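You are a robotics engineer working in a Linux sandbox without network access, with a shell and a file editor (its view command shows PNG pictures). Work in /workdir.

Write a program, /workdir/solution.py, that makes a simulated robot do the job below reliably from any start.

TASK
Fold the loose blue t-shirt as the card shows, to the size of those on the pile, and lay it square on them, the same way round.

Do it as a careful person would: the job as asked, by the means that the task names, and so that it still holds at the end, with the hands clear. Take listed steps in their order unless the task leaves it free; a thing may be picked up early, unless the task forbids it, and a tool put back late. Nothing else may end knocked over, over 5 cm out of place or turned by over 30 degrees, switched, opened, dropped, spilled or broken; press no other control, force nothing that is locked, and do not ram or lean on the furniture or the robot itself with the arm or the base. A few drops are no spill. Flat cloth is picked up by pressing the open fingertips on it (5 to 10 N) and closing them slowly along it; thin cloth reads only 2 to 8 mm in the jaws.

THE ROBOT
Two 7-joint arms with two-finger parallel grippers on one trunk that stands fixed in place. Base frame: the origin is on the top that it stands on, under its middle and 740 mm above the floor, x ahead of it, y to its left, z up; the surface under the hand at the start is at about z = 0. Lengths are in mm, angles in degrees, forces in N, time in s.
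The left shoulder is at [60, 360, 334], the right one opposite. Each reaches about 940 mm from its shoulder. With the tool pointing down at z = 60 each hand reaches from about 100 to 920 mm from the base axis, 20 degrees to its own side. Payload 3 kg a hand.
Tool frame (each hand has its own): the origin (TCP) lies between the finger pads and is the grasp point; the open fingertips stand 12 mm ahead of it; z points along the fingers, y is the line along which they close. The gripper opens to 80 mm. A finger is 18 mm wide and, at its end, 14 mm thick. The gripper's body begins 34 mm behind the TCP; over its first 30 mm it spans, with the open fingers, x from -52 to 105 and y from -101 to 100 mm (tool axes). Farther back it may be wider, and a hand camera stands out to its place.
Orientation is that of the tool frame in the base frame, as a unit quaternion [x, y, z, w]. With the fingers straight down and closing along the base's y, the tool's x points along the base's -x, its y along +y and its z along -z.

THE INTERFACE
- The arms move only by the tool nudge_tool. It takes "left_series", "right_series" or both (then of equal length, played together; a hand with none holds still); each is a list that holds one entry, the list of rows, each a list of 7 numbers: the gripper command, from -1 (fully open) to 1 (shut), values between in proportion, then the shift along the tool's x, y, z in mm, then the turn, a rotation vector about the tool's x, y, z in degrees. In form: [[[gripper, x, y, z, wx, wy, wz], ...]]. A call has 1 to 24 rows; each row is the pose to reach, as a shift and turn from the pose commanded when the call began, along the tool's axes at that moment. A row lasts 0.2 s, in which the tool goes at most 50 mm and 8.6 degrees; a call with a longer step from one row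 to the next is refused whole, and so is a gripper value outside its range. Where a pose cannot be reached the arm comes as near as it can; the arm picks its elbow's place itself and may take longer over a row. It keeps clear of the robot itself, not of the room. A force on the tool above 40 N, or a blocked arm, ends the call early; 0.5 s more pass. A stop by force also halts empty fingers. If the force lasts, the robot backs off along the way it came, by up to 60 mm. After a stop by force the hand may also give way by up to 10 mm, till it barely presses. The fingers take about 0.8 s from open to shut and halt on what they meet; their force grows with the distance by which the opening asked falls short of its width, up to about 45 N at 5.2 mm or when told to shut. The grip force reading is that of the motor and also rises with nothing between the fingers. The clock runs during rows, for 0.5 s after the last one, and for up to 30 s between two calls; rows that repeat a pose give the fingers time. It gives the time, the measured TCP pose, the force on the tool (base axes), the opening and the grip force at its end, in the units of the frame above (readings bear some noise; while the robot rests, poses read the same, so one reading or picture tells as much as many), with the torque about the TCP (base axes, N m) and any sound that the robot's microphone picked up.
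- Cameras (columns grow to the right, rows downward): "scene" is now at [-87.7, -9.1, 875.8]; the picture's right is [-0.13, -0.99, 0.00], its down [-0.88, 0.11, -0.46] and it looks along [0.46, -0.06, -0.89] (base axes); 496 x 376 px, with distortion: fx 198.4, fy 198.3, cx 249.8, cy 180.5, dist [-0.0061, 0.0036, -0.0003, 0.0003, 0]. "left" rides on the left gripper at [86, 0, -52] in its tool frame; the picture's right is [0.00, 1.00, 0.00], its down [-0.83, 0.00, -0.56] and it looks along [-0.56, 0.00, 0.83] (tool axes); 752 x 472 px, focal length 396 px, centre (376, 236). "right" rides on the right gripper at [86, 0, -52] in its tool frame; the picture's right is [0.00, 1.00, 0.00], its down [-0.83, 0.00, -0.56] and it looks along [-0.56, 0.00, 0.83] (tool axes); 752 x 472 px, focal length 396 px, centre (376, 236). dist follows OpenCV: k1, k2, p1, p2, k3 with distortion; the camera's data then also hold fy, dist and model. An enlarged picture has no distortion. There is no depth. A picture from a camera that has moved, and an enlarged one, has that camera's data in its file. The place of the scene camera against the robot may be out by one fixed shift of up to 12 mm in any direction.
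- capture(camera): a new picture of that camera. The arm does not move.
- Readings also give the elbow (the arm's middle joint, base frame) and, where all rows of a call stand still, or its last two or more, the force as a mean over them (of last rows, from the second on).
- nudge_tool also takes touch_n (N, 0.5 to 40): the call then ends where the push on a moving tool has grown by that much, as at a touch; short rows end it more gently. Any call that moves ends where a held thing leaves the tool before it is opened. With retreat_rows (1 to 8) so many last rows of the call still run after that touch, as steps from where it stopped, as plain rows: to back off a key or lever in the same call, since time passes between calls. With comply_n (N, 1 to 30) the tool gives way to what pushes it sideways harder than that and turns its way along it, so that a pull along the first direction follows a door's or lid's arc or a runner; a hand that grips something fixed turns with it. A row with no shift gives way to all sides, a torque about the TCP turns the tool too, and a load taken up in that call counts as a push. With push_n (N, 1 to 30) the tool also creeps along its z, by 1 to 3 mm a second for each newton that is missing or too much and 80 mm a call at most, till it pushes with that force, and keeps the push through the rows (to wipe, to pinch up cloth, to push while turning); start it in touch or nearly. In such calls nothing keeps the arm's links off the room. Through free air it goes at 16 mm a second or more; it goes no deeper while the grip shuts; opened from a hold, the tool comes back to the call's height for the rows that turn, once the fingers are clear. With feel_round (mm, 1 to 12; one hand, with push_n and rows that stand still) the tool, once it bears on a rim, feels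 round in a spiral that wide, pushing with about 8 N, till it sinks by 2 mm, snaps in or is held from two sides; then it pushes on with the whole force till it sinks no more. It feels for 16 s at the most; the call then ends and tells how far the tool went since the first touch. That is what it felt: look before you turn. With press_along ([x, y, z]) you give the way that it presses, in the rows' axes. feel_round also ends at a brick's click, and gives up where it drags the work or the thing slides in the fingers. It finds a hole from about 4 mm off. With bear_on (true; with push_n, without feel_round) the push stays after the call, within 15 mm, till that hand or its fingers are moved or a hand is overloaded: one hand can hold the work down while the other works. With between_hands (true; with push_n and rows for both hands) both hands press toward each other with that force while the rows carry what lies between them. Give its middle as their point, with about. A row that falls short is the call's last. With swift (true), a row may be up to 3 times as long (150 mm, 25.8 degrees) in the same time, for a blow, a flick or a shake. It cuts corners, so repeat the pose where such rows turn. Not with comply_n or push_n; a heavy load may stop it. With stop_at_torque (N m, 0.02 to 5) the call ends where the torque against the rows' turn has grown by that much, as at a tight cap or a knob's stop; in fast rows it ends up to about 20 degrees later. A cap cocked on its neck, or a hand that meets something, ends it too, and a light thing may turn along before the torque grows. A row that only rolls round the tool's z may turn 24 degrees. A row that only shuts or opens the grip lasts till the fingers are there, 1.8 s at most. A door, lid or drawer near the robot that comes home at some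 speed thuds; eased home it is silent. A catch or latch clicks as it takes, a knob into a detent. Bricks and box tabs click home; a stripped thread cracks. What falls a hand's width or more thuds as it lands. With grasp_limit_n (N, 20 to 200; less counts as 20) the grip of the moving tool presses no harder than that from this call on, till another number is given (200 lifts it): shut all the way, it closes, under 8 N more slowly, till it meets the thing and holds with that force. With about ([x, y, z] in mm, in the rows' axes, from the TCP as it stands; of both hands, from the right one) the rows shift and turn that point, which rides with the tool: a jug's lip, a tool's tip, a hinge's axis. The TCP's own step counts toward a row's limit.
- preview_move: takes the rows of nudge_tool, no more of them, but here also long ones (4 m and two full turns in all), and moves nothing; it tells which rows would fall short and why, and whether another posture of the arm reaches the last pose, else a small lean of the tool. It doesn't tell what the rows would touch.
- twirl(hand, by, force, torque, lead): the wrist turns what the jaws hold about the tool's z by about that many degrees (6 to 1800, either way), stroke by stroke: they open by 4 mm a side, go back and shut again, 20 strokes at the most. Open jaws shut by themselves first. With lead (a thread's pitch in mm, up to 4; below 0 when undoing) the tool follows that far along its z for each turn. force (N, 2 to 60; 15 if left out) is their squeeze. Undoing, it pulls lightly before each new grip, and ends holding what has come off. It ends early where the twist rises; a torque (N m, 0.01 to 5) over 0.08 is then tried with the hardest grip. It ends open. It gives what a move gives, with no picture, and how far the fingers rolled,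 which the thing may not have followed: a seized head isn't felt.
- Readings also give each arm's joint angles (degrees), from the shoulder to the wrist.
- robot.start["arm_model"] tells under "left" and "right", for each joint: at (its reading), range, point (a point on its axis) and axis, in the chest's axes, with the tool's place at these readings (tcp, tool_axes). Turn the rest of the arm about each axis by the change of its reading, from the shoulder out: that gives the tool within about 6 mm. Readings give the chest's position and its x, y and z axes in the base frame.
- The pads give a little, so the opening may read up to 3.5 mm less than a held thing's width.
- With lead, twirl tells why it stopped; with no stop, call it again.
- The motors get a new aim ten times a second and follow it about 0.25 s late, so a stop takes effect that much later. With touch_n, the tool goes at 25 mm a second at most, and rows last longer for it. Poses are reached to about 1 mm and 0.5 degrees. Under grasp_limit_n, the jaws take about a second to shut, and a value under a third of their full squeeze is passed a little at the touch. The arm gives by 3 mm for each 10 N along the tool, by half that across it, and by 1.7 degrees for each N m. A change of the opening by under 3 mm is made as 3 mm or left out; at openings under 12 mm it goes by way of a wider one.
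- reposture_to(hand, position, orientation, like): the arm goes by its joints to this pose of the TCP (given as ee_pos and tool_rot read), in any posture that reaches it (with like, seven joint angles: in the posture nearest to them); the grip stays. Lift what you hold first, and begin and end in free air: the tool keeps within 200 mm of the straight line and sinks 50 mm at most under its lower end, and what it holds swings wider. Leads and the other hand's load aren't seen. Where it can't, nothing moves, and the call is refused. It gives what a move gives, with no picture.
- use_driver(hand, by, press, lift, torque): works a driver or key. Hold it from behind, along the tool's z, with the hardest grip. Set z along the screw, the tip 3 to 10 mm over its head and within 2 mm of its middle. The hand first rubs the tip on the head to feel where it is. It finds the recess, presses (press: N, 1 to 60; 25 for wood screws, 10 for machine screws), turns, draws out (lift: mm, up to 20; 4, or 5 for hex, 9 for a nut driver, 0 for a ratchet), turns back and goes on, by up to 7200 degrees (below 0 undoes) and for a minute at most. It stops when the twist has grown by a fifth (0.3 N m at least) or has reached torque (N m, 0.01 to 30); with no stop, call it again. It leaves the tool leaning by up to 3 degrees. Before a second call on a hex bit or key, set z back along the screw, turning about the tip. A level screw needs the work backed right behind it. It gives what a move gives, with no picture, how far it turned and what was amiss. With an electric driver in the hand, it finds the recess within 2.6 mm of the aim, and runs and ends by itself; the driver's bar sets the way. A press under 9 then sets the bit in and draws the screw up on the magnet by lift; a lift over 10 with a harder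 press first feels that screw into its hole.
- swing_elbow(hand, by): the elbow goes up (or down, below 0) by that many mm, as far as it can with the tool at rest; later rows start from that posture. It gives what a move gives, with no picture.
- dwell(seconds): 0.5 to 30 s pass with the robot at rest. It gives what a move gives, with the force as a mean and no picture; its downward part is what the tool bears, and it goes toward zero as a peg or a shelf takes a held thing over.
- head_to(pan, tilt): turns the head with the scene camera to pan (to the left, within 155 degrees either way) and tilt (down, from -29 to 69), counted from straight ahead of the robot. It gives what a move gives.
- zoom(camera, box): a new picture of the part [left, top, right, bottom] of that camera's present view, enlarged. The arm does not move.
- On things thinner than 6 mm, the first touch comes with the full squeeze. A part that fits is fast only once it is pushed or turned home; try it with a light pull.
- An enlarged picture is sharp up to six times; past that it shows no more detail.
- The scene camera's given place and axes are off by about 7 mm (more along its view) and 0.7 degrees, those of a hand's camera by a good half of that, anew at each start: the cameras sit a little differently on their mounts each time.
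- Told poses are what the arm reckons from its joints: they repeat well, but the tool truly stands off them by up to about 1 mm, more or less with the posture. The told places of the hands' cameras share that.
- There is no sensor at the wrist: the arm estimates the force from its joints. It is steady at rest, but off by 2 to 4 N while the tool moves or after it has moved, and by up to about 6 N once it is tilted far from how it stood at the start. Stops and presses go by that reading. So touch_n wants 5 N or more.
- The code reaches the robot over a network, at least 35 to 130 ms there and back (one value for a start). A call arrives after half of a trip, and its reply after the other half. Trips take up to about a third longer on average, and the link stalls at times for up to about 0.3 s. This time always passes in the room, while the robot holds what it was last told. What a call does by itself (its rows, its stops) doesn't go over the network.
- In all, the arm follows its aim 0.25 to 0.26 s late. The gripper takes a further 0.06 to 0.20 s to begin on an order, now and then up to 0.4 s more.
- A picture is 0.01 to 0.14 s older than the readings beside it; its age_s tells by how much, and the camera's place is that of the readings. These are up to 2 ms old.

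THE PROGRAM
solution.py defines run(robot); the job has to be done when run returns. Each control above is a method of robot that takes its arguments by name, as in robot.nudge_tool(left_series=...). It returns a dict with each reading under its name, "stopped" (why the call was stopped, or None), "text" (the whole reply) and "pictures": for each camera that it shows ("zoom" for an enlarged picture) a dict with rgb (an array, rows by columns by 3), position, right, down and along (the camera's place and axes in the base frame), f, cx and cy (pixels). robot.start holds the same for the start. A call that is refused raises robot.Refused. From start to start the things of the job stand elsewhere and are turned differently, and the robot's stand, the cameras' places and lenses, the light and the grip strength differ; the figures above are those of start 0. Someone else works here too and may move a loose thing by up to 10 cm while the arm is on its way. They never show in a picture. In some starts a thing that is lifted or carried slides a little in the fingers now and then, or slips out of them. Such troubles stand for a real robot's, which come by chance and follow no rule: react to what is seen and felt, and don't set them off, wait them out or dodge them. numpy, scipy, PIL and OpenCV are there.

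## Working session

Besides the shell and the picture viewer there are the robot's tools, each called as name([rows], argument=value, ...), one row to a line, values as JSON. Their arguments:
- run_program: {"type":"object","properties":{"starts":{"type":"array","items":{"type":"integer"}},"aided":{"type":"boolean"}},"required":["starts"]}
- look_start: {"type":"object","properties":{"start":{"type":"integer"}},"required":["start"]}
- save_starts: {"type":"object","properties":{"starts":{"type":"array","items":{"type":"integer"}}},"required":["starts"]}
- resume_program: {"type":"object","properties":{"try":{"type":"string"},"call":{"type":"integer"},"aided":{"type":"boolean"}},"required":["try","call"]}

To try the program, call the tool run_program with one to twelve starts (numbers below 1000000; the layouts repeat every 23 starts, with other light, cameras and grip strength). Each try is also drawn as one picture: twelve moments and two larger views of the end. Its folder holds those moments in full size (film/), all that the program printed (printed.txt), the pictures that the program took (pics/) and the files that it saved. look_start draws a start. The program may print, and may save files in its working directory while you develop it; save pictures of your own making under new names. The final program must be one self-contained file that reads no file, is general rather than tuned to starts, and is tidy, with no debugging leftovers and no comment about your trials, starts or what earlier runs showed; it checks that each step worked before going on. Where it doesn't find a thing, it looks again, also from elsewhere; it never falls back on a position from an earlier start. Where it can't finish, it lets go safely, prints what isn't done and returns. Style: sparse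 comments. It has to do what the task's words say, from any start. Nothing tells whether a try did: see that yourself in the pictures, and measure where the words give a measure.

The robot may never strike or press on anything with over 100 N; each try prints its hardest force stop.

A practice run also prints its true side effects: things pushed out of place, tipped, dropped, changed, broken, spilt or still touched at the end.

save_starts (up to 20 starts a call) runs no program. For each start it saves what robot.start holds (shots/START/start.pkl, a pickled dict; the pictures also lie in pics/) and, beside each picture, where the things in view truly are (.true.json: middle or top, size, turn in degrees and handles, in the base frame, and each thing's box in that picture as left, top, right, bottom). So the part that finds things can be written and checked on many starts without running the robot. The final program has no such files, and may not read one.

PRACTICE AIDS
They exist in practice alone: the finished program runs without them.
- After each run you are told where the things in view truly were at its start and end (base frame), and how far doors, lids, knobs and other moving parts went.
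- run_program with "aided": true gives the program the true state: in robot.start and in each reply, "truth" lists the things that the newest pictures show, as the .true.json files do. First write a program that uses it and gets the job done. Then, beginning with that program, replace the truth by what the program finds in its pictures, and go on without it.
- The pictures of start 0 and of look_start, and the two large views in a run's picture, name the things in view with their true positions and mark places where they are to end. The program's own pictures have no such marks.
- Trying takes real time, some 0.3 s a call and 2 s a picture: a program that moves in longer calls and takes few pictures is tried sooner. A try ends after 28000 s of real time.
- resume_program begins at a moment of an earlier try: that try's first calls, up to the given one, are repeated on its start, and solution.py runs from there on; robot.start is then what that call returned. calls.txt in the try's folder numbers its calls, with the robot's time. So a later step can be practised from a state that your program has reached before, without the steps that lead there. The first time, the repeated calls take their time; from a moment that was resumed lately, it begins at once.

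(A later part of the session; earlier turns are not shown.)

View /workdir/tmp/m.png

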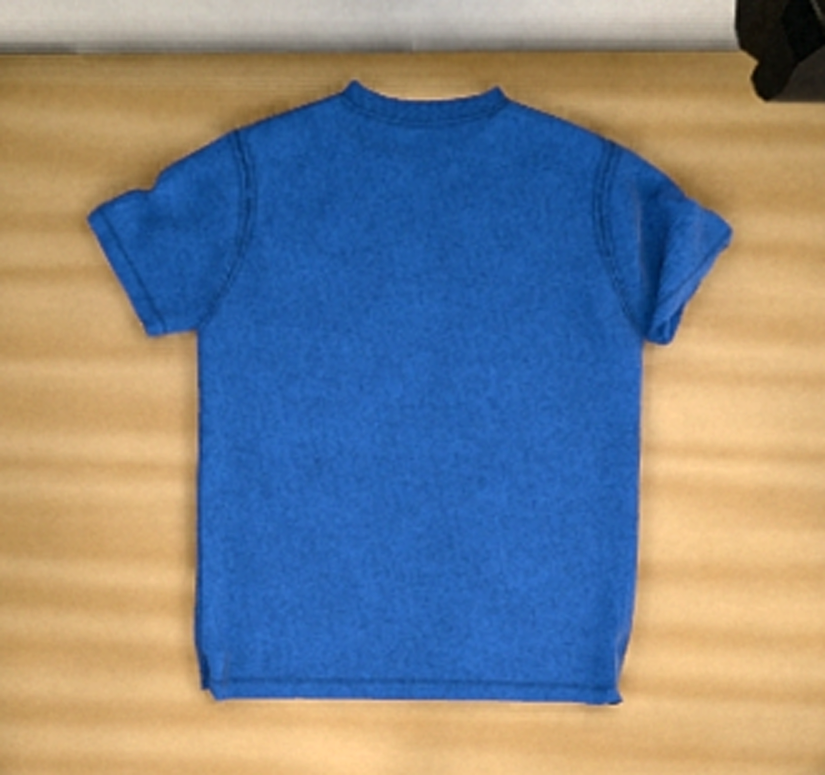

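```bash
cd /workdir; ls; wc -l dev/*.py
```

```text
dev
pics
runs
shots
solution.py
start0
tmp
  183 dev/core.py
   28 dev/dbg.py
   20 dev/e1.py
   64 dev/e10.py
   58 dev/e11.py
   23 dev/e12.py
   66 dev/e13.py
   52 dev/e14.py
   23 dev/e2.py
   23 dev/e3.py
   49 dev/e4.py
   28 dev/e5.py
   25 dev/e6.py
   27 dev/e7.py
   88 dev/e8.py
   47 dev/e9.py
  100 dev/fit.py
  107 dev/job.py
   90 dev/lib0.py
   79 dev/lib1.py
   15 dev/mont.py
    8 dev/off.py
   50 dev/room.py
 1253 total
```

```bash
cd /workdir; cat dev/core.py dev/fit.py
```

```text
import numpy as np
import cv2
from scipy import ndimage as ndi
from scipy.optimize import least_squares
from scipy.spatial.transform import Rotation as Rot

HANDS = ("left", "right")
FOOT = {"left": np.array([60.0, 360.0]), "right": np.array([60.0, -360.0])}
OPEN, SHUT = -1.0, 1.0
SWING = 6


def unit(v):
    return np.asarray(v, float) / max(np.linalg.norm(v), 1e-9)


def perp(u):
    return np.array([-u[1], u[0]])


def heading(v):
    return float(np.degrees(np.arctan2(v[1], v[0])))


def along(deg):
    return np.array([np.cos(np.radians(deg)), np.sin(np.radians(deg))])


def wrap(a, period=360.0):
    return (a + period / 2) % period - period / 2


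def at(p, z):
    return np.array([p[0], p[1], z], float)


def dist(a, b):
    return float(np.linalg.norm(np.asarray(a, float) - b))


def jaws(mm):
    return 1 - mm / 40.0


def ori(yaw=0.0, lean=0.0, roll=0.0):
    """Fingers down, closing across the heading yaw; their tips lean toward it and roll to its left."""
    return Rot.from_euler("ZYX", np.stack(np.broadcast_arrays(yaw, 180 - np.asarray(lean), -np.asarray(roll)), -1), degrees=True)


class Arms:
    def __init__(self, robot):
        self.robot = robot
        self.now = robot.start
        self.aim = {h: self.measured(h) for h in HANDS}
        self.grip = {h: float(np.clip(jaws(self.now[h + "_grip_width"]), -1, 1)) for h in HANDS}
        for h in HANDS:
            if self.width(h) < 25 and self.now[h + "_gripper_force"] > 2: self.grip[h] = SHUT  # DEV

    def measured(self, h):
        return np.array(self.now[h + "_ee_pos"], float), Rot.from_quat(self.now[h + "_tool_rot"])

    def pos(self, h):
        return self.aim[h][0].copy()

    def rot(self, h):
        return self.aim[h][1]

    def width(self, h):
        return self.now[h + "_grip_width"]

    def row(self, h, p, q, g):
        p0, back = self.aim[h][0], self.aim[h][1].inv()
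        return [float(v) for v in (g, *back.apply(p - p0), *(back * q).as_rotvec(degrees=True))]

    def play(self, poses, **options):
        """Runs rows of (place, turn, grip) for each hand; True if all were reached."""
        for first in range(0, len(next(iter(poses.values()))), 24):
            part = {h: rows[first:first + 24] for h, rows in poses.items()}
            series = {h + "_series": [[self.row(h, *r) for r in rows]] for h, rows in part.items()}
            self.now = self.robot.nudge_tool(**series, **options)
            reached = not self.now["stopped"]
            for h, rows in part.items():
                p, q, self.grip[h] = rows[-1]
                self.aim[h] = (p, q)
            trace(self, part, options)  # DEV
            for h in HANDS:
                p, q = self.measured(h)
                if dist(p, self.aim[h][0]) > 12 or (q.inv() * self.aim[h][1]).magnitude() > 0.1:
                    self.aim[h], reached = (p, q), reached and "push_n" in options
                elif self.now["stopped"] and "now the measured one" in self.now["stopped"]:
                    self.aim[h] = (p, q)
                elif h in part and ("push_n" in options or self.now["stopped"]):
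                    self.aim[h] = (p, self.aim[h][1])
            if not reached:
                return False
        return True

    def rows(self, ways, step=48.0, turn=8.3):
        """Rows through the waypoints (place, turn, grip) of each hand; None keeps a value."""
        paths = {}
        for h, way in ways.items():
            path = [(*self.aim[h], self.grip[h])]
            for w in ([way] if isinstance(way, tuple) else way):
                p, q, g = (old if new is None else new for old, new in zip(path[-1], (*w, None, None)))
                path.append((np.array(p, float), q, g))
            paths[h] = path
        out = {h: [] for h in paths}
        for i in range(1, max(map(len, paths.values()))):
            legs = {h: (path[min(i, len(path)) - 1], path[min(i, len(path) - 1)]) for h, path in paths.items()}
            turns = {h: (a[1].inv() * b[1]).as_rotvec(degrees=True) for h, (a, b) in legs.items()}
            n = max(max(dist(a[0], b[0]) / step, np.linalg.norm(turns[h]) / turn) for h, (a, b) in legs.items())
            n = max(1, int(np.ceil(n)))
            for h, (a, b) in legs.items():
                out[h] += [(a[0] + (b[0] - a[0]) * k / n, a[1] * Rot.from_rotvec(turns[h] * k / n, degrees=True), b[2])
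                           for k in range(1, n + 1)]
        return out

    def move(self, ways, step=48.0, rest=0, **options):
        return self.play({h: rows + rows[-1:] * rest for h, rows in self.rows(ways, step).items()}, **options)

    def glide(self, ways, step=48.0, **options):
        """A move averaged over one swing of the hanging shirt, which leaves it still."""
        out = {}
        for h, rows in self.rows(ways, step).items():
            rows = [(*self.aim[h], self.grip[h])] * (SWING - 1) + rows + rows[-1:] * (SWING - 1)
            spans = [rows[i:i + SWING] for i in range(len(rows) - SWING + 1)]
            out[h] = [(np.mean([r[0] for r in s], 0), Rot.concatenate([r[1] for r in s]).mean(), s[-1][2]) for s in spans]
        return self.play(out, **options)

    def reaches(self, ways):
        series = {h + "_series": [[self.row(h, p, q, self.grip[h]) for p, q in way]] for h, way in ways.items()}
        reply = self.robot.preview_move(**series)["text"]
        if "short" in reply: log("preview", reply[:230])  # DEV
        return "short" not in reply

    def reposture(self, h, p, q):
        side = -1 if h == "left" else 1
        like = [side * heading(np.asarray(p[:2]) - FOOT[h]), -15, 0, 130, 0, 65, 0]
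        self.now = self.robot.reposture_to(hand=h, position=[float(v) for v in p],
                                           orientation=[float(v) for v in q.as_quat()], like=like)
        self.aim[h] = (np.array(p, float), q) if dist(self.measured(h)[0], p) < 5 else self.measured(h)


# Top views are maps of the table: far side up, the robot's left on the left.
MAP_X, MAP_Y, CELL, MAP_SHAPE = 800.0, 700.0, 2.0, (470, 820)


def map_xy(rows, cols):
    return np.stack([MAP_X - np.asarray(rows) * CELL, MAP_Y - np.asarray(cols) * CELL], -1)


def map_px(p):
    p = np.asarray(p, float)
    return np.stack([MAP_Y - p[..., 1], MAP_X - p[..., 0]], -1) / CELL


MAP = map_xy(*np.indices(MAP_SHAPE))


def points(mask):
    return map_xy(*np.nonzero(mask))


def project(pic, p):
    d = np.asarray(p, float) - pic["position"]
    depth = np.maximum(d @ pic["along"], 1e-3)
    return np.stack([pic["f"] * (d @ pic["right"]) / depth + pic["cx"] - 0.5,
                     pic.get("fy", pic["f"]) * (d @ pic["down"]) / depth + pic["cy"] - 0.5], -1)


def top_view(pic, z=3.0, image=None):
    uv = project(pic, np.dstack([MAP, np.full(MAP_SHAPE, z)])).astype(np.float32)
    return cv2.remap(np.asarray(pic["rgb"]) if image is None else image, uv, None, cv2.INTER_LINEAR)


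def warmth(rgb):
    f = cv2.GaussianBlur(rgb.astype(np.float32), (0, 0), 0.7)
    return (f[..., 0] - f[..., 2]) / (f[..., 0] + f[..., 2] + 12)


def largest(mask):
    labels, n = ndi.label(mask)
    return labels == 1 + np.argmax(ndi.sum(mask, labels, range(1, n + 1))) if n else mask


# Half the outline of the flat shirt: (across, down from the collar tips), from the neck to the hem.
HALF = np.array([(0, 21), (32, 16), (58, 0), (85, 17), (162, 48), (239, 88), (272, 112),
                 (207, 203), (168, 195), (166, 458), (0, 458)], float)


def resample(line, step):
    s = np.r_[0, np.cumsum(np.linalg.norm(np.diff(line, axis=0), axis=1))]
    t = np.arange(step / 2, s[-1], step)
    return np.stack([np.interp(t, s, line[:, k]) for k in (0, 1)], 1)


def outline(half):
    """Points round a symmetric outline and their outward normals."""
    p = resample(half, 6.0)
    d = np.gradient(p, axis=0)
    n = np.stack([d[:, 1], -d[:, 0]], 1) / np.linalg.norm(d, axis=1, keepdims=True)
    return np.vstack([p, p * [-1, 1]]), np.vstack([n, n * [-1, 1]])


class Frame:
    """Where a garment lies: the middle of its collar end and the heading from there to the hem."""

    def __init__(self, origin, down):
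        self.origin, self.heading = np.array(origin, float), float(down)
        self.down = along(down)
        self.side = perp(self.down)
        self.axes = np.array([self.side, self.down])

    def table(self, p):
        return self.origin + np.asarray(p, float) @ self.axes

    def own(self, p):
        return (np.asarray(p, float)[..., :2] - self.origin) @ self.axes.T


class Shape:
    """A silhouette in the top view."""

    def __init__(self, mask):
        self.mask = mask
        self.points = points(mask)
        self.area = mask.sum() * CELL ** 2
        self.depth = ndi.gaussian_filter(ndi.distance_transform_edt(mask) - ndi.distance_transform_edt(~mask), 1) * CELL

    def inside(self, p):
        """How far within the edge points lie; below zero outside."""
        return ndi.map_coordinates(self.depth, np.moveaxis(map_px(np.atleast_2d(p))[..., ::-1], -1, 0), order=1, mode="nearest")

    def agreement(self, frame, model, slack=7.0):
        p, n = frame.table(model[0]), model[1] @ frame.axes
        facing = (self.inside(p - 4 * n) - self.inside(p + 4 * n)) / 8
        return np.exp(-(self.inside(p) / slack) ** 2 / 2) * np.clip((facing - 0.5) / 0.35, 0, 1)

    def refine(self, frame, model, slacks=(14, 9, 6)):
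        x = np.r_[frame.origin, frame.heading]
        for slack in slacks:
            w = np.sqrt(self.agreement(Frame(x[:2], x[2]), model, slack))
            x = least_squares(lambda v: np.r_[w * self.inside(Frame(v[:2], v[2]).table(model[0])), 0.05 * (v - x)],
                              x, x_scale=[1, 1, 0.3], max_nfev=8).x
        return Frame(x[:2], x[2])

    def fits(self, model, count=6):
        """The best places for a model outline, of which only a part may show."""
        shrink, reach = 3, 64
        field = cv2.resize(self.mask.astype(np.float32), None, fx=1 / shrink, fy=1 / shrink, interpolation=cv2.INTER_AREA)
        middle = model[0].mean(0)
        found = []
        for down in range(0, 360, 5):
            axes = Frame((0, 0), down).axes
            kernel = np.zeros((2 * reach + 1,) * 2, np.float32)
            for gap in (-12, -6, 6, 12):
                q = np.round(reach - (model[0] - middle + gap * model[1]) @ axes / (CELL * shrink)).astype(int)
                np.add.at(kernel, (q[:, 0], q[:, 1]), -np.sign(gap))
            score = cv2.filter2D(field, -1, kernel, borderType=cv2.BORDER_CONSTANT)
            r, c = np.unravel_index(score.argmax(), score.shape)
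            found.append((score.max(), Frame(map_xy(r * shrink + 1, c * shrink + 1) - middle @ axes, down)))
        peaks = [f for i, f in enumerate(found) if f[0] >= max(found[i - 1][0], found[(i + 1) % len(found)][0])]
        frames = [self.refine(f, model) for _, f in sorted(peaks, key=lambda f: -f[0])[:count]]
        return sorted(frames, key=lambda f: -self.agreement(f, model).sum())

    def edge(self, p, out, within=35.0):
        """Where a line through p leaves the silhouette, or None."""
        line = p + np.arange(-within, within)[:, None] * unit(out)
        d = self.inside(line)
        leaves = np.nonzero((d[:-1] > 0) & (d[1:] <= 0))[0]
        return line[leaves[np.argmin(np.abs(leaves - within))]] + unit(out) / 2 if len(leaves) else None

    def tip(self, p, out, within=45.0):
        """The farthest point in a direction, near p, or None."""
        near = self.points[np.linalg.norm(self.points - p, axis=1) < within]
        if not len(near):
            return None
        k = near @ unit(out)
        return near[k > k.max() - 2.5].mean(0) + unit(out) * 2


SHIRT = outline(HALF)
TOP = tuple(a[(SHIRT[0][:, 1] < 70)] for a in SHIRT)
```

```bash
cd /workdir; cat dev/room.py dev/dbg.py dev/job.py dev/e14.py
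```

```text
# Balls (x, y, z, radius in tool axes) that cover a hand, its camera and its wrist.
BALLS = np.array([(0, 72, -62, 32), (0, -72, -62, 32), (0, 26, -70, 38), (0, -26, -70, 38), (80, 0, -60, 28),
                  (-30, 0, -56, 24), (0, 0, -135, 50), (0, 0, -205, 58), (0, 0, -275, 58)], float)
RADII = np.r_[BALLS[:, 3], 64]


def skeleton(h, p, q):
    """The balls' middles for one or many turns of the hand; the last is the middle of the wrist."""
    m = q.as_matrix().reshape(-1, 3, 3)
    balls = np.asarray(p, float) + BALLS[:, :3] @ m.transpose(0, 2, 1)
    z = m[:, :, 2]
    joint = p - 210 * z
    back = at(FOOT[h], 650) - joint
    back -= z * (back * z).sum(1, keepdims=True)
    wrist = joint + 88 * back / np.linalg.norm(back, axis=1, keepdims=True)
    return np.concatenate([balls, wrist[:, None]], 1)


def apart(poses):
    a, b = (skeleton(h, *poses[h][:2])[0] for h in HANDS)
    return float((np.linalg.norm(a[:, None] - b, axis=2) - RADII[:, None] - RADII).min())


class Room:
    def __init__(self, wall, card_x, card_y):
        self.wall, self.card_x, self.card_y = wall, card_x, card_y

    def margin(self, h, p, q):
        """The least of a hand's clearance and of what is left of the arm's reach."""
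        s = skeleton(h, p, q)
        x, y, z = np.moveaxis(s, -1, 0)
        gaps = [self.wall + 15 * (z - RADII > 110) - x,
                np.maximum.reduce([y - self.card_y, self.card_x - x, z - 275]),
                np.hypot(x - np.clip(x, 0, np.where(z - RADII < 130, 40, 0)), y) - 38, z + 12]
        gaps += [np.maximum(np.hypot(x - fx, y - fy) - np.where(z - RADII < 60, 105, 85), z - 420) for fx, fy in FOOT.values()]
        reach = np.linalg.norm(s[:, -1] - at(FOOT[h], 334), axis=1)
        return np.minimum.reduce([(np.minimum.reduce(gaps) - RADII).min(1), reach - 222, 700 - reach])

    def turn(self, h, spots, yaws, rolls=(0,)):
        """The plainest turn (yaw, lean, roll) that suits all spots, and its margin; yaws maps each to a cost."""
        out = heading(np.asarray(spots[0])[:2] - FOOT[h])
        options = np.array([(yaw, lean, roll, cost + abs(lean) + 1.5 * abs(roll) + 0.08 * abs(yaw - out))
                            for yaw, cost in yaws.items() for lean in range(-36, 37, 6) for roll in rolls])
        q = ori(*options[:, :3].T)
        margin = np.min([self.margin(h, p, q) for p in spots], 0)
        margin = np.minimum(margin, 2 * (150 - np.abs(options[:, 0] - out)))
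        best = np.argmin(options[:, 3] + 4 * np.maximum(16 - margin, 0) + 30 * np.maximum(-margin, 0))
        return tuple(options[best, :3]), float(margin[best])
import time, builtins, pickle
T0 = time.time()
def log(*a):
    with open("log.txt", "a") as f: builtins.print(*[np.round(x, 1).tolist() if isinstance(x, np.ndarray) else (round(float(x), 2) if isinstance(x, (float, np.floating)) else x) for x in a], file=f)
def trace(s, part, options):
    r = s.now
    with open("trace.txt", "a") as f:
        f.write(f"{r['t']} w{time.time()-T0:.0f} n{len(next(iter(part.values())))} {options} " + " | ".join(f"{h[0]} {r[h+'_ee_pos']} e{np.round(s.measured(h)[0]-s.aim[h][0],1).tolist()} q{[round(v) for v in r[h+'_joint angles']]} w{r[h+'_grip_width']} g{r[h+'_gripper_force']} F{r[h+'_wrist_force']}" for h in part) + "\n")
    if r["stopped"] and "as much as was asked" not in r["stopped"]: log(r["t"], "STOP", r["stopped"][:120])
    for h in part:
        if dist(s.measured(h)[0], s.aim[h][0]) > 8 and not options: log(r["t"], "SHORT", h, s.measured(h)[0], "aim", s.aim[h][0], r[h + "_joint angles"], r["text"].split("t: ")[0][:200])
def shirt_truth(r):
    for t in (r.get("truth") or []):
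        if t["name"] == "blue t-shirt": return t
_n = [0]
def save(top, tag, marks=(), t=None, lines=(), crop=(50, 560)):
    im = top[:, :, ::-1].copy()
    for l in lines: cv2.polylines(im, [np.round(map_px(l) * 16).astype(np.int32)], True, (0, 255, 255), 1, cv2.LINE_AA, 4)
    for p in marks: cv2.circle(im, tuple(int(round(v)) for v in map_px(p)), 3, (0, 0, 255), -1)
    if t:
        log("   truth", [[int(v) for v in p] for p in t["own_corners"] + [t["neck"]]], "open", t["lies_open"], "top", t["top_z"])
        for p, s in zip(t["own_corners"] + [t["neck"]], ["H1", "H2", "S1", "S2", "N"]):
            q = tuple(int(round(v)) for v in map_px(p)); cv2.circle(im, q, 2, (0, 255, 0), -1); cv2.putText(im, s, q, 0, 0.4, (0, 255, 0), 1)
    _n[0] += 1
    cv2.imwrite(f"v{_n[0]:02d}_{tag}.png", im[:400 if crop[1] < 600 else None, crop[0]:crop[1]])
def which(robot):
    xs = [549.7,572.2,484.4,509.5,484.8,549.0,551.6,556.5,534.3,576.9,522.3,636.5,558.0,601.2,601.6,549.6,524.6,514.8,551.5,569.3,607.2,554.9,516.5]
    return int(np.argmin(np.abs(np.array(xs) - robot.start["left_ee_pos"][0])))


class Trouble(Exception):
    """A step did not work; the job looks again and goes on from what it sees."""


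class Spot:
    """A place on the cloth's edge and the way out of the cloth there; a corner also has the way to its tip."""

    def __init__(self, p, out, tip=None, inset=12.0, opening=36.0, thick=2.4):
        self.p, self.out, self.inset, self.opening, self.thick = np.array(p, float), unit(out), inset, opening, thick
        self.tip = None if tip is None else unit(tip)

    def middle(self):
        side = 0 if self.tip is None else 22 * (self.tip - self.out * (self.tip @ self.out))
        return self.p - self.inset * self.out - side

    def yaws(self, play=(0, 15, -15, 30, -30)):
        return {wrap(heading(self.out) + s + d): 1.2 * abs(d) for s in (90, -90) for d in play}


def blue(rgb):
    return ndi.binary_opening(warmth(rgb) < -0.25)


class Job:
    def __init__(self, robot):
        self.robot = robot
        self.arms = Arms(robot)
        self.room = Room(742, 290, -400)
        self.turns = {h: (0, 0, 0) for h in HANDS}
        self.skew = {h: 0.0 for h in HANDS}

    def go(self, ways, smooth=False, **options):
        """Moves each hand through its (place, turn, grip); a turn is (yaw, lean, roll)."""
        full = {}
        for h, way in ways.items():
            full[h] = []
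            for p, turn, grip in ((*w, None, None)[:3] for w in ([way] if isinstance(way, tuple) else way)):
                self.turns[h] = self.turns[h] if turn is None else turn
                full[h].append((p, ori(*self.turns[h]), grip))
        if not (self.arms.glide if smooth else self.arms.move)(full, **options):
            raise Trouble("a move fell short")

    def park(self, hands=HANDS):
        places = {"left": ([self.room.wall - 310, 70, 620], (0, -27, 0)), "right": ([380, -400, 420], (0, 0, 0))}
        ways = {}
        for h in hands:
            p, (goal, turn) = self.arms.pos(h), places[h]
            ways[h] = [(at(p, max(p[2], 110)),), (at(0.7 * p + 0.3 * np.array(goal), max(p[2], 330)), tuple(np.add(self.turns[h], turn) / 2), OPEN), (goal, turn)]
        self.go(ways)
        for h in hands:
            if abs(self.arms.now[h + "_joint angles"][2]) > 35:
                self.arms.reposture(h, places[h][0], ori(*places[h][1]))

    def look(self, tag="", model=SHIRT):
        self.park()
        reply = self.robot.capture(camera="left")
        self.top = top_view(reply["pictures"]["left"])
        self.shape = Shape(ndi.binary_fill_holes(largest(blue(self.top) & (MAP[..., 1] > -380))))
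        if model is not None:
            self.frame = self.shape.fits(model)[0]
        save(self.top, tag, t=shirt_truth(reply), lines=[] if model is None else [self.frame.table(np.vstack([model[0][:len(model[0]) // 2], model[0][len(model[0]) // 2:][::-1]]))])  # DEV

    def take(self, spots, yaws=None):
        """Pinches the cloth's edge at one spot for each hand, after a close look at it."""
        turns = {}
        for h, s in spots.items():
            turns[h], margin = self.room.turn(h, [at(s.middle(), 14), at(s.middle(), 100)], yaws[h] if yaws else s.yaws())
            log("  take", h, s.middle(), np.array(turns[h]), margin)  # DEV
        self.go({h: [(at(s.middle(), 240), turns[h], jaws(s.opening)), (at(s.middle(), 100),)] for h, s in spots.items()})
        rows = {}
        for h, s in spots.items():
            near = Shape(blue(top_view(self.robot.capture(camera=h)["pictures"][h], s.thick)))
            p = near.edge(s.p, s.out) if s.tip is None else near.tip(s.p, s.tip)
            log("  fine", h, None if p is None else p - s.p)  # DEV
            if p is None:
                raise Trouble("the cloth is not where it was")
            s.p = p
            yaw, lean, _ = turns[h]
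            roll = np.degrees(np.arctan2(s.thick - 2.4, s.opening + 14)) * np.sign(along(yaw - 90) @ s.out)
            turns[h] = (yaw, lean, -roll)
            low = 12 * np.cos(np.radians(lean)) + 9 * abs(np.sin(np.radians(lean))) + s.thick / 2 - 0.4
            steps = [(10, s.opening), (4, s.opening), (0, s.opening), (0, s.opening), (0, 0), (0, 0)]
            rows[h] = [(at(s.middle(), low + z), ori(*turns[h]), jaws(mm)) for z, mm in steps]
        self.go({h: (r[0][0] + [0, 0, 12], turns[h]) for h, r in rows.items()})
        self.arms.play(rows)
        log("  pinch", self.arms.now["t"], {h: (self.arms.now[h + "_ee_pos"], self.arms.width(h), self.arms.now[h + "_wrist_force"][2]) for h in spots})  # DEV
        self.holding(spots)

    def holding(self, hands):
        if not all(0.9 < self.arms.width(h) < 30 for h in hands):
            raise Trouble("the cloth is not in the fingers")

    def let_go(self, hands=HANDS):
        self.go({h: [(None, None, jaws(26)), (self.arms.pos(h) + [0, 0, 45],)] for h in hands})

    def carry(self, path, yaws, **options):
        """Moves the hands through places {hand: place}, each with the yaw given for it and the lean that it needs."""
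        ways = {h: [] for h in yaws[0]}
        for places, yaw in zip(path, yaws):
            for h in ways:
                turn, margin = self.room.turn(h, [places[h]], {yaw[h]: 0})
                if margin < 5: log("  tight", h, places[h], np.array(turn), margin)  # DEV
                ways[h].append((places[h], turn))
        self.go(ways, **options)
        self.holding(ways)
def pair(c, z, span, down=0.0):
    e = perp(along(down)) * span / 2
    return {"left": at(np.add(c, e), z), "right": at(np.subtract(c, e), z)}
def hem_lay(j, double):
    f = j.frame; a = j.arms; wall = j.room.wall
    P = sorted((f.table([sg * 166, 458]) for sg in (1, -1)), key=lambda p: -p[1])
    e = unit(P[0] - P[1])
    j.take({h: Spot(p, e * sg, e * sg + f.down) for h, p, sg in zip(HANDS, P, (1, -1))})
    L = dist(a.pos("left"), a.pos("right")); log("L", L)
    L += 6; Y = [{h: 0 for h in HANDS}] * 9
    if double:
        j.carry([pair((300, 0), 250, L), pair((260, 0), 490, L), pair((200, 0), 490, L)], Y, smooth=True)
        j.carry([pair((200, 0), 455, L), pair((420, 0), 280, L), pair((wall - 70, 0), 300, L)], Y, smooth=True)
        j.robot.capture(camera="scene")
        j.carry([pair((wall - 35, 0), 490, L)], Y, smooth=True)
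    else:
        j.carry([pair((330, 0), 250, L), pair((500, 0), 490, L), pair((wall - 35, 0), 490, L)], Y, smooth=True)
    r = j.robot.capture(camera="scene"); log("hang", shirt_truth(r)["own_corners"], shirt_truth(r)["neck"])
    x = wall - 35
    j.carry([pair((x, 0), 460, L), pair((x - 50, 0), 425, L), pair((x - 360, 0), 130, L), pair((x - 470, 0), 22, L)], Y, smooth=True)
    j.let_go(); j.look("B")
def sleeves(j):
    f = j.frame; a = j.arms
    sp = {}
    for h in HANDS:
        sg = np.sign(f.side[1]) * (1 if h == "left" else -1)
        out = unit(np.array([sg * 0.95, 0.3]) @ f.axes)
        sp[h] = Spot(j.shape.tip(f.table([sg * 250, 125]), out, 70), out, out, inset=14)
    j.take(sp)
    goal = {h: f.table([np.sign(f.side[1]) * (1 if h == "left" else -1) * 264, 108]) for h in HANDS}
    j.go({h: [(at(a.pos(h), 45),), (at(goal[h], 45),), (at(goal[h], 18),)] for h in HANDS}, step=25)
    j.let_go(); j.look("pulled")
def fold(j, h, spot, sg, target, tag):
    f = j.frame; a = j.arms
    mirror = lambda yaw: wrap(2 * (f.heading + 180) - yaw)
    j.take({h: spot})
    p = a.pos(h)[:2]; goal = f.table(target); r = dist(p, goal) / 2
    y0 = j.turns[h][0]; y1 = y0 + wrap(mirror(y0) - y0, 180)
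    ts = np.linspace(0, np.pi, 6)[1:]
    j.carry([{h: at(p + (goal - p) * (1 - np.cos(t)) / 2, 22 + min(r, 100) * 0.7 * np.sin(t))} for t in ts], [{h: y0 + (y1 - y0) * t / np.pi} for t in ts], step=30)
    j.let_go([h]); j.look(tag, None)
def run(robot):
    j = Job(robot); j.turns["left"] = (0, -34, 0); j.look("a")
    hem_lay(j, True)
    sleeves(j)
    f = j.frame; W = 104
    for h in HANDS:
        sg = np.sign(f.side[1]) * (1 if h == "left" else -1); m = np.array([sg, 1])
        cuff = Spot(f.table([240, 157] * m), ([0.81, 0.58] * m) @ f.axes)
        hem = lambda: Spot(j.shape.tip(f.table([150, 450] * m), m @ f.axes, 60), f.side * sg, m @ f.axes)
        steps = [lambda: fold(j, h, cuff, sg, [2 * W - 230, 150] * m, h + "sleeve"), lambda: fold(j, h, hem(), sg, [2 * W - 158, 442] * m, h + "hem")]
        for s in steps if h == "left" else steps[::-1]: s()
```

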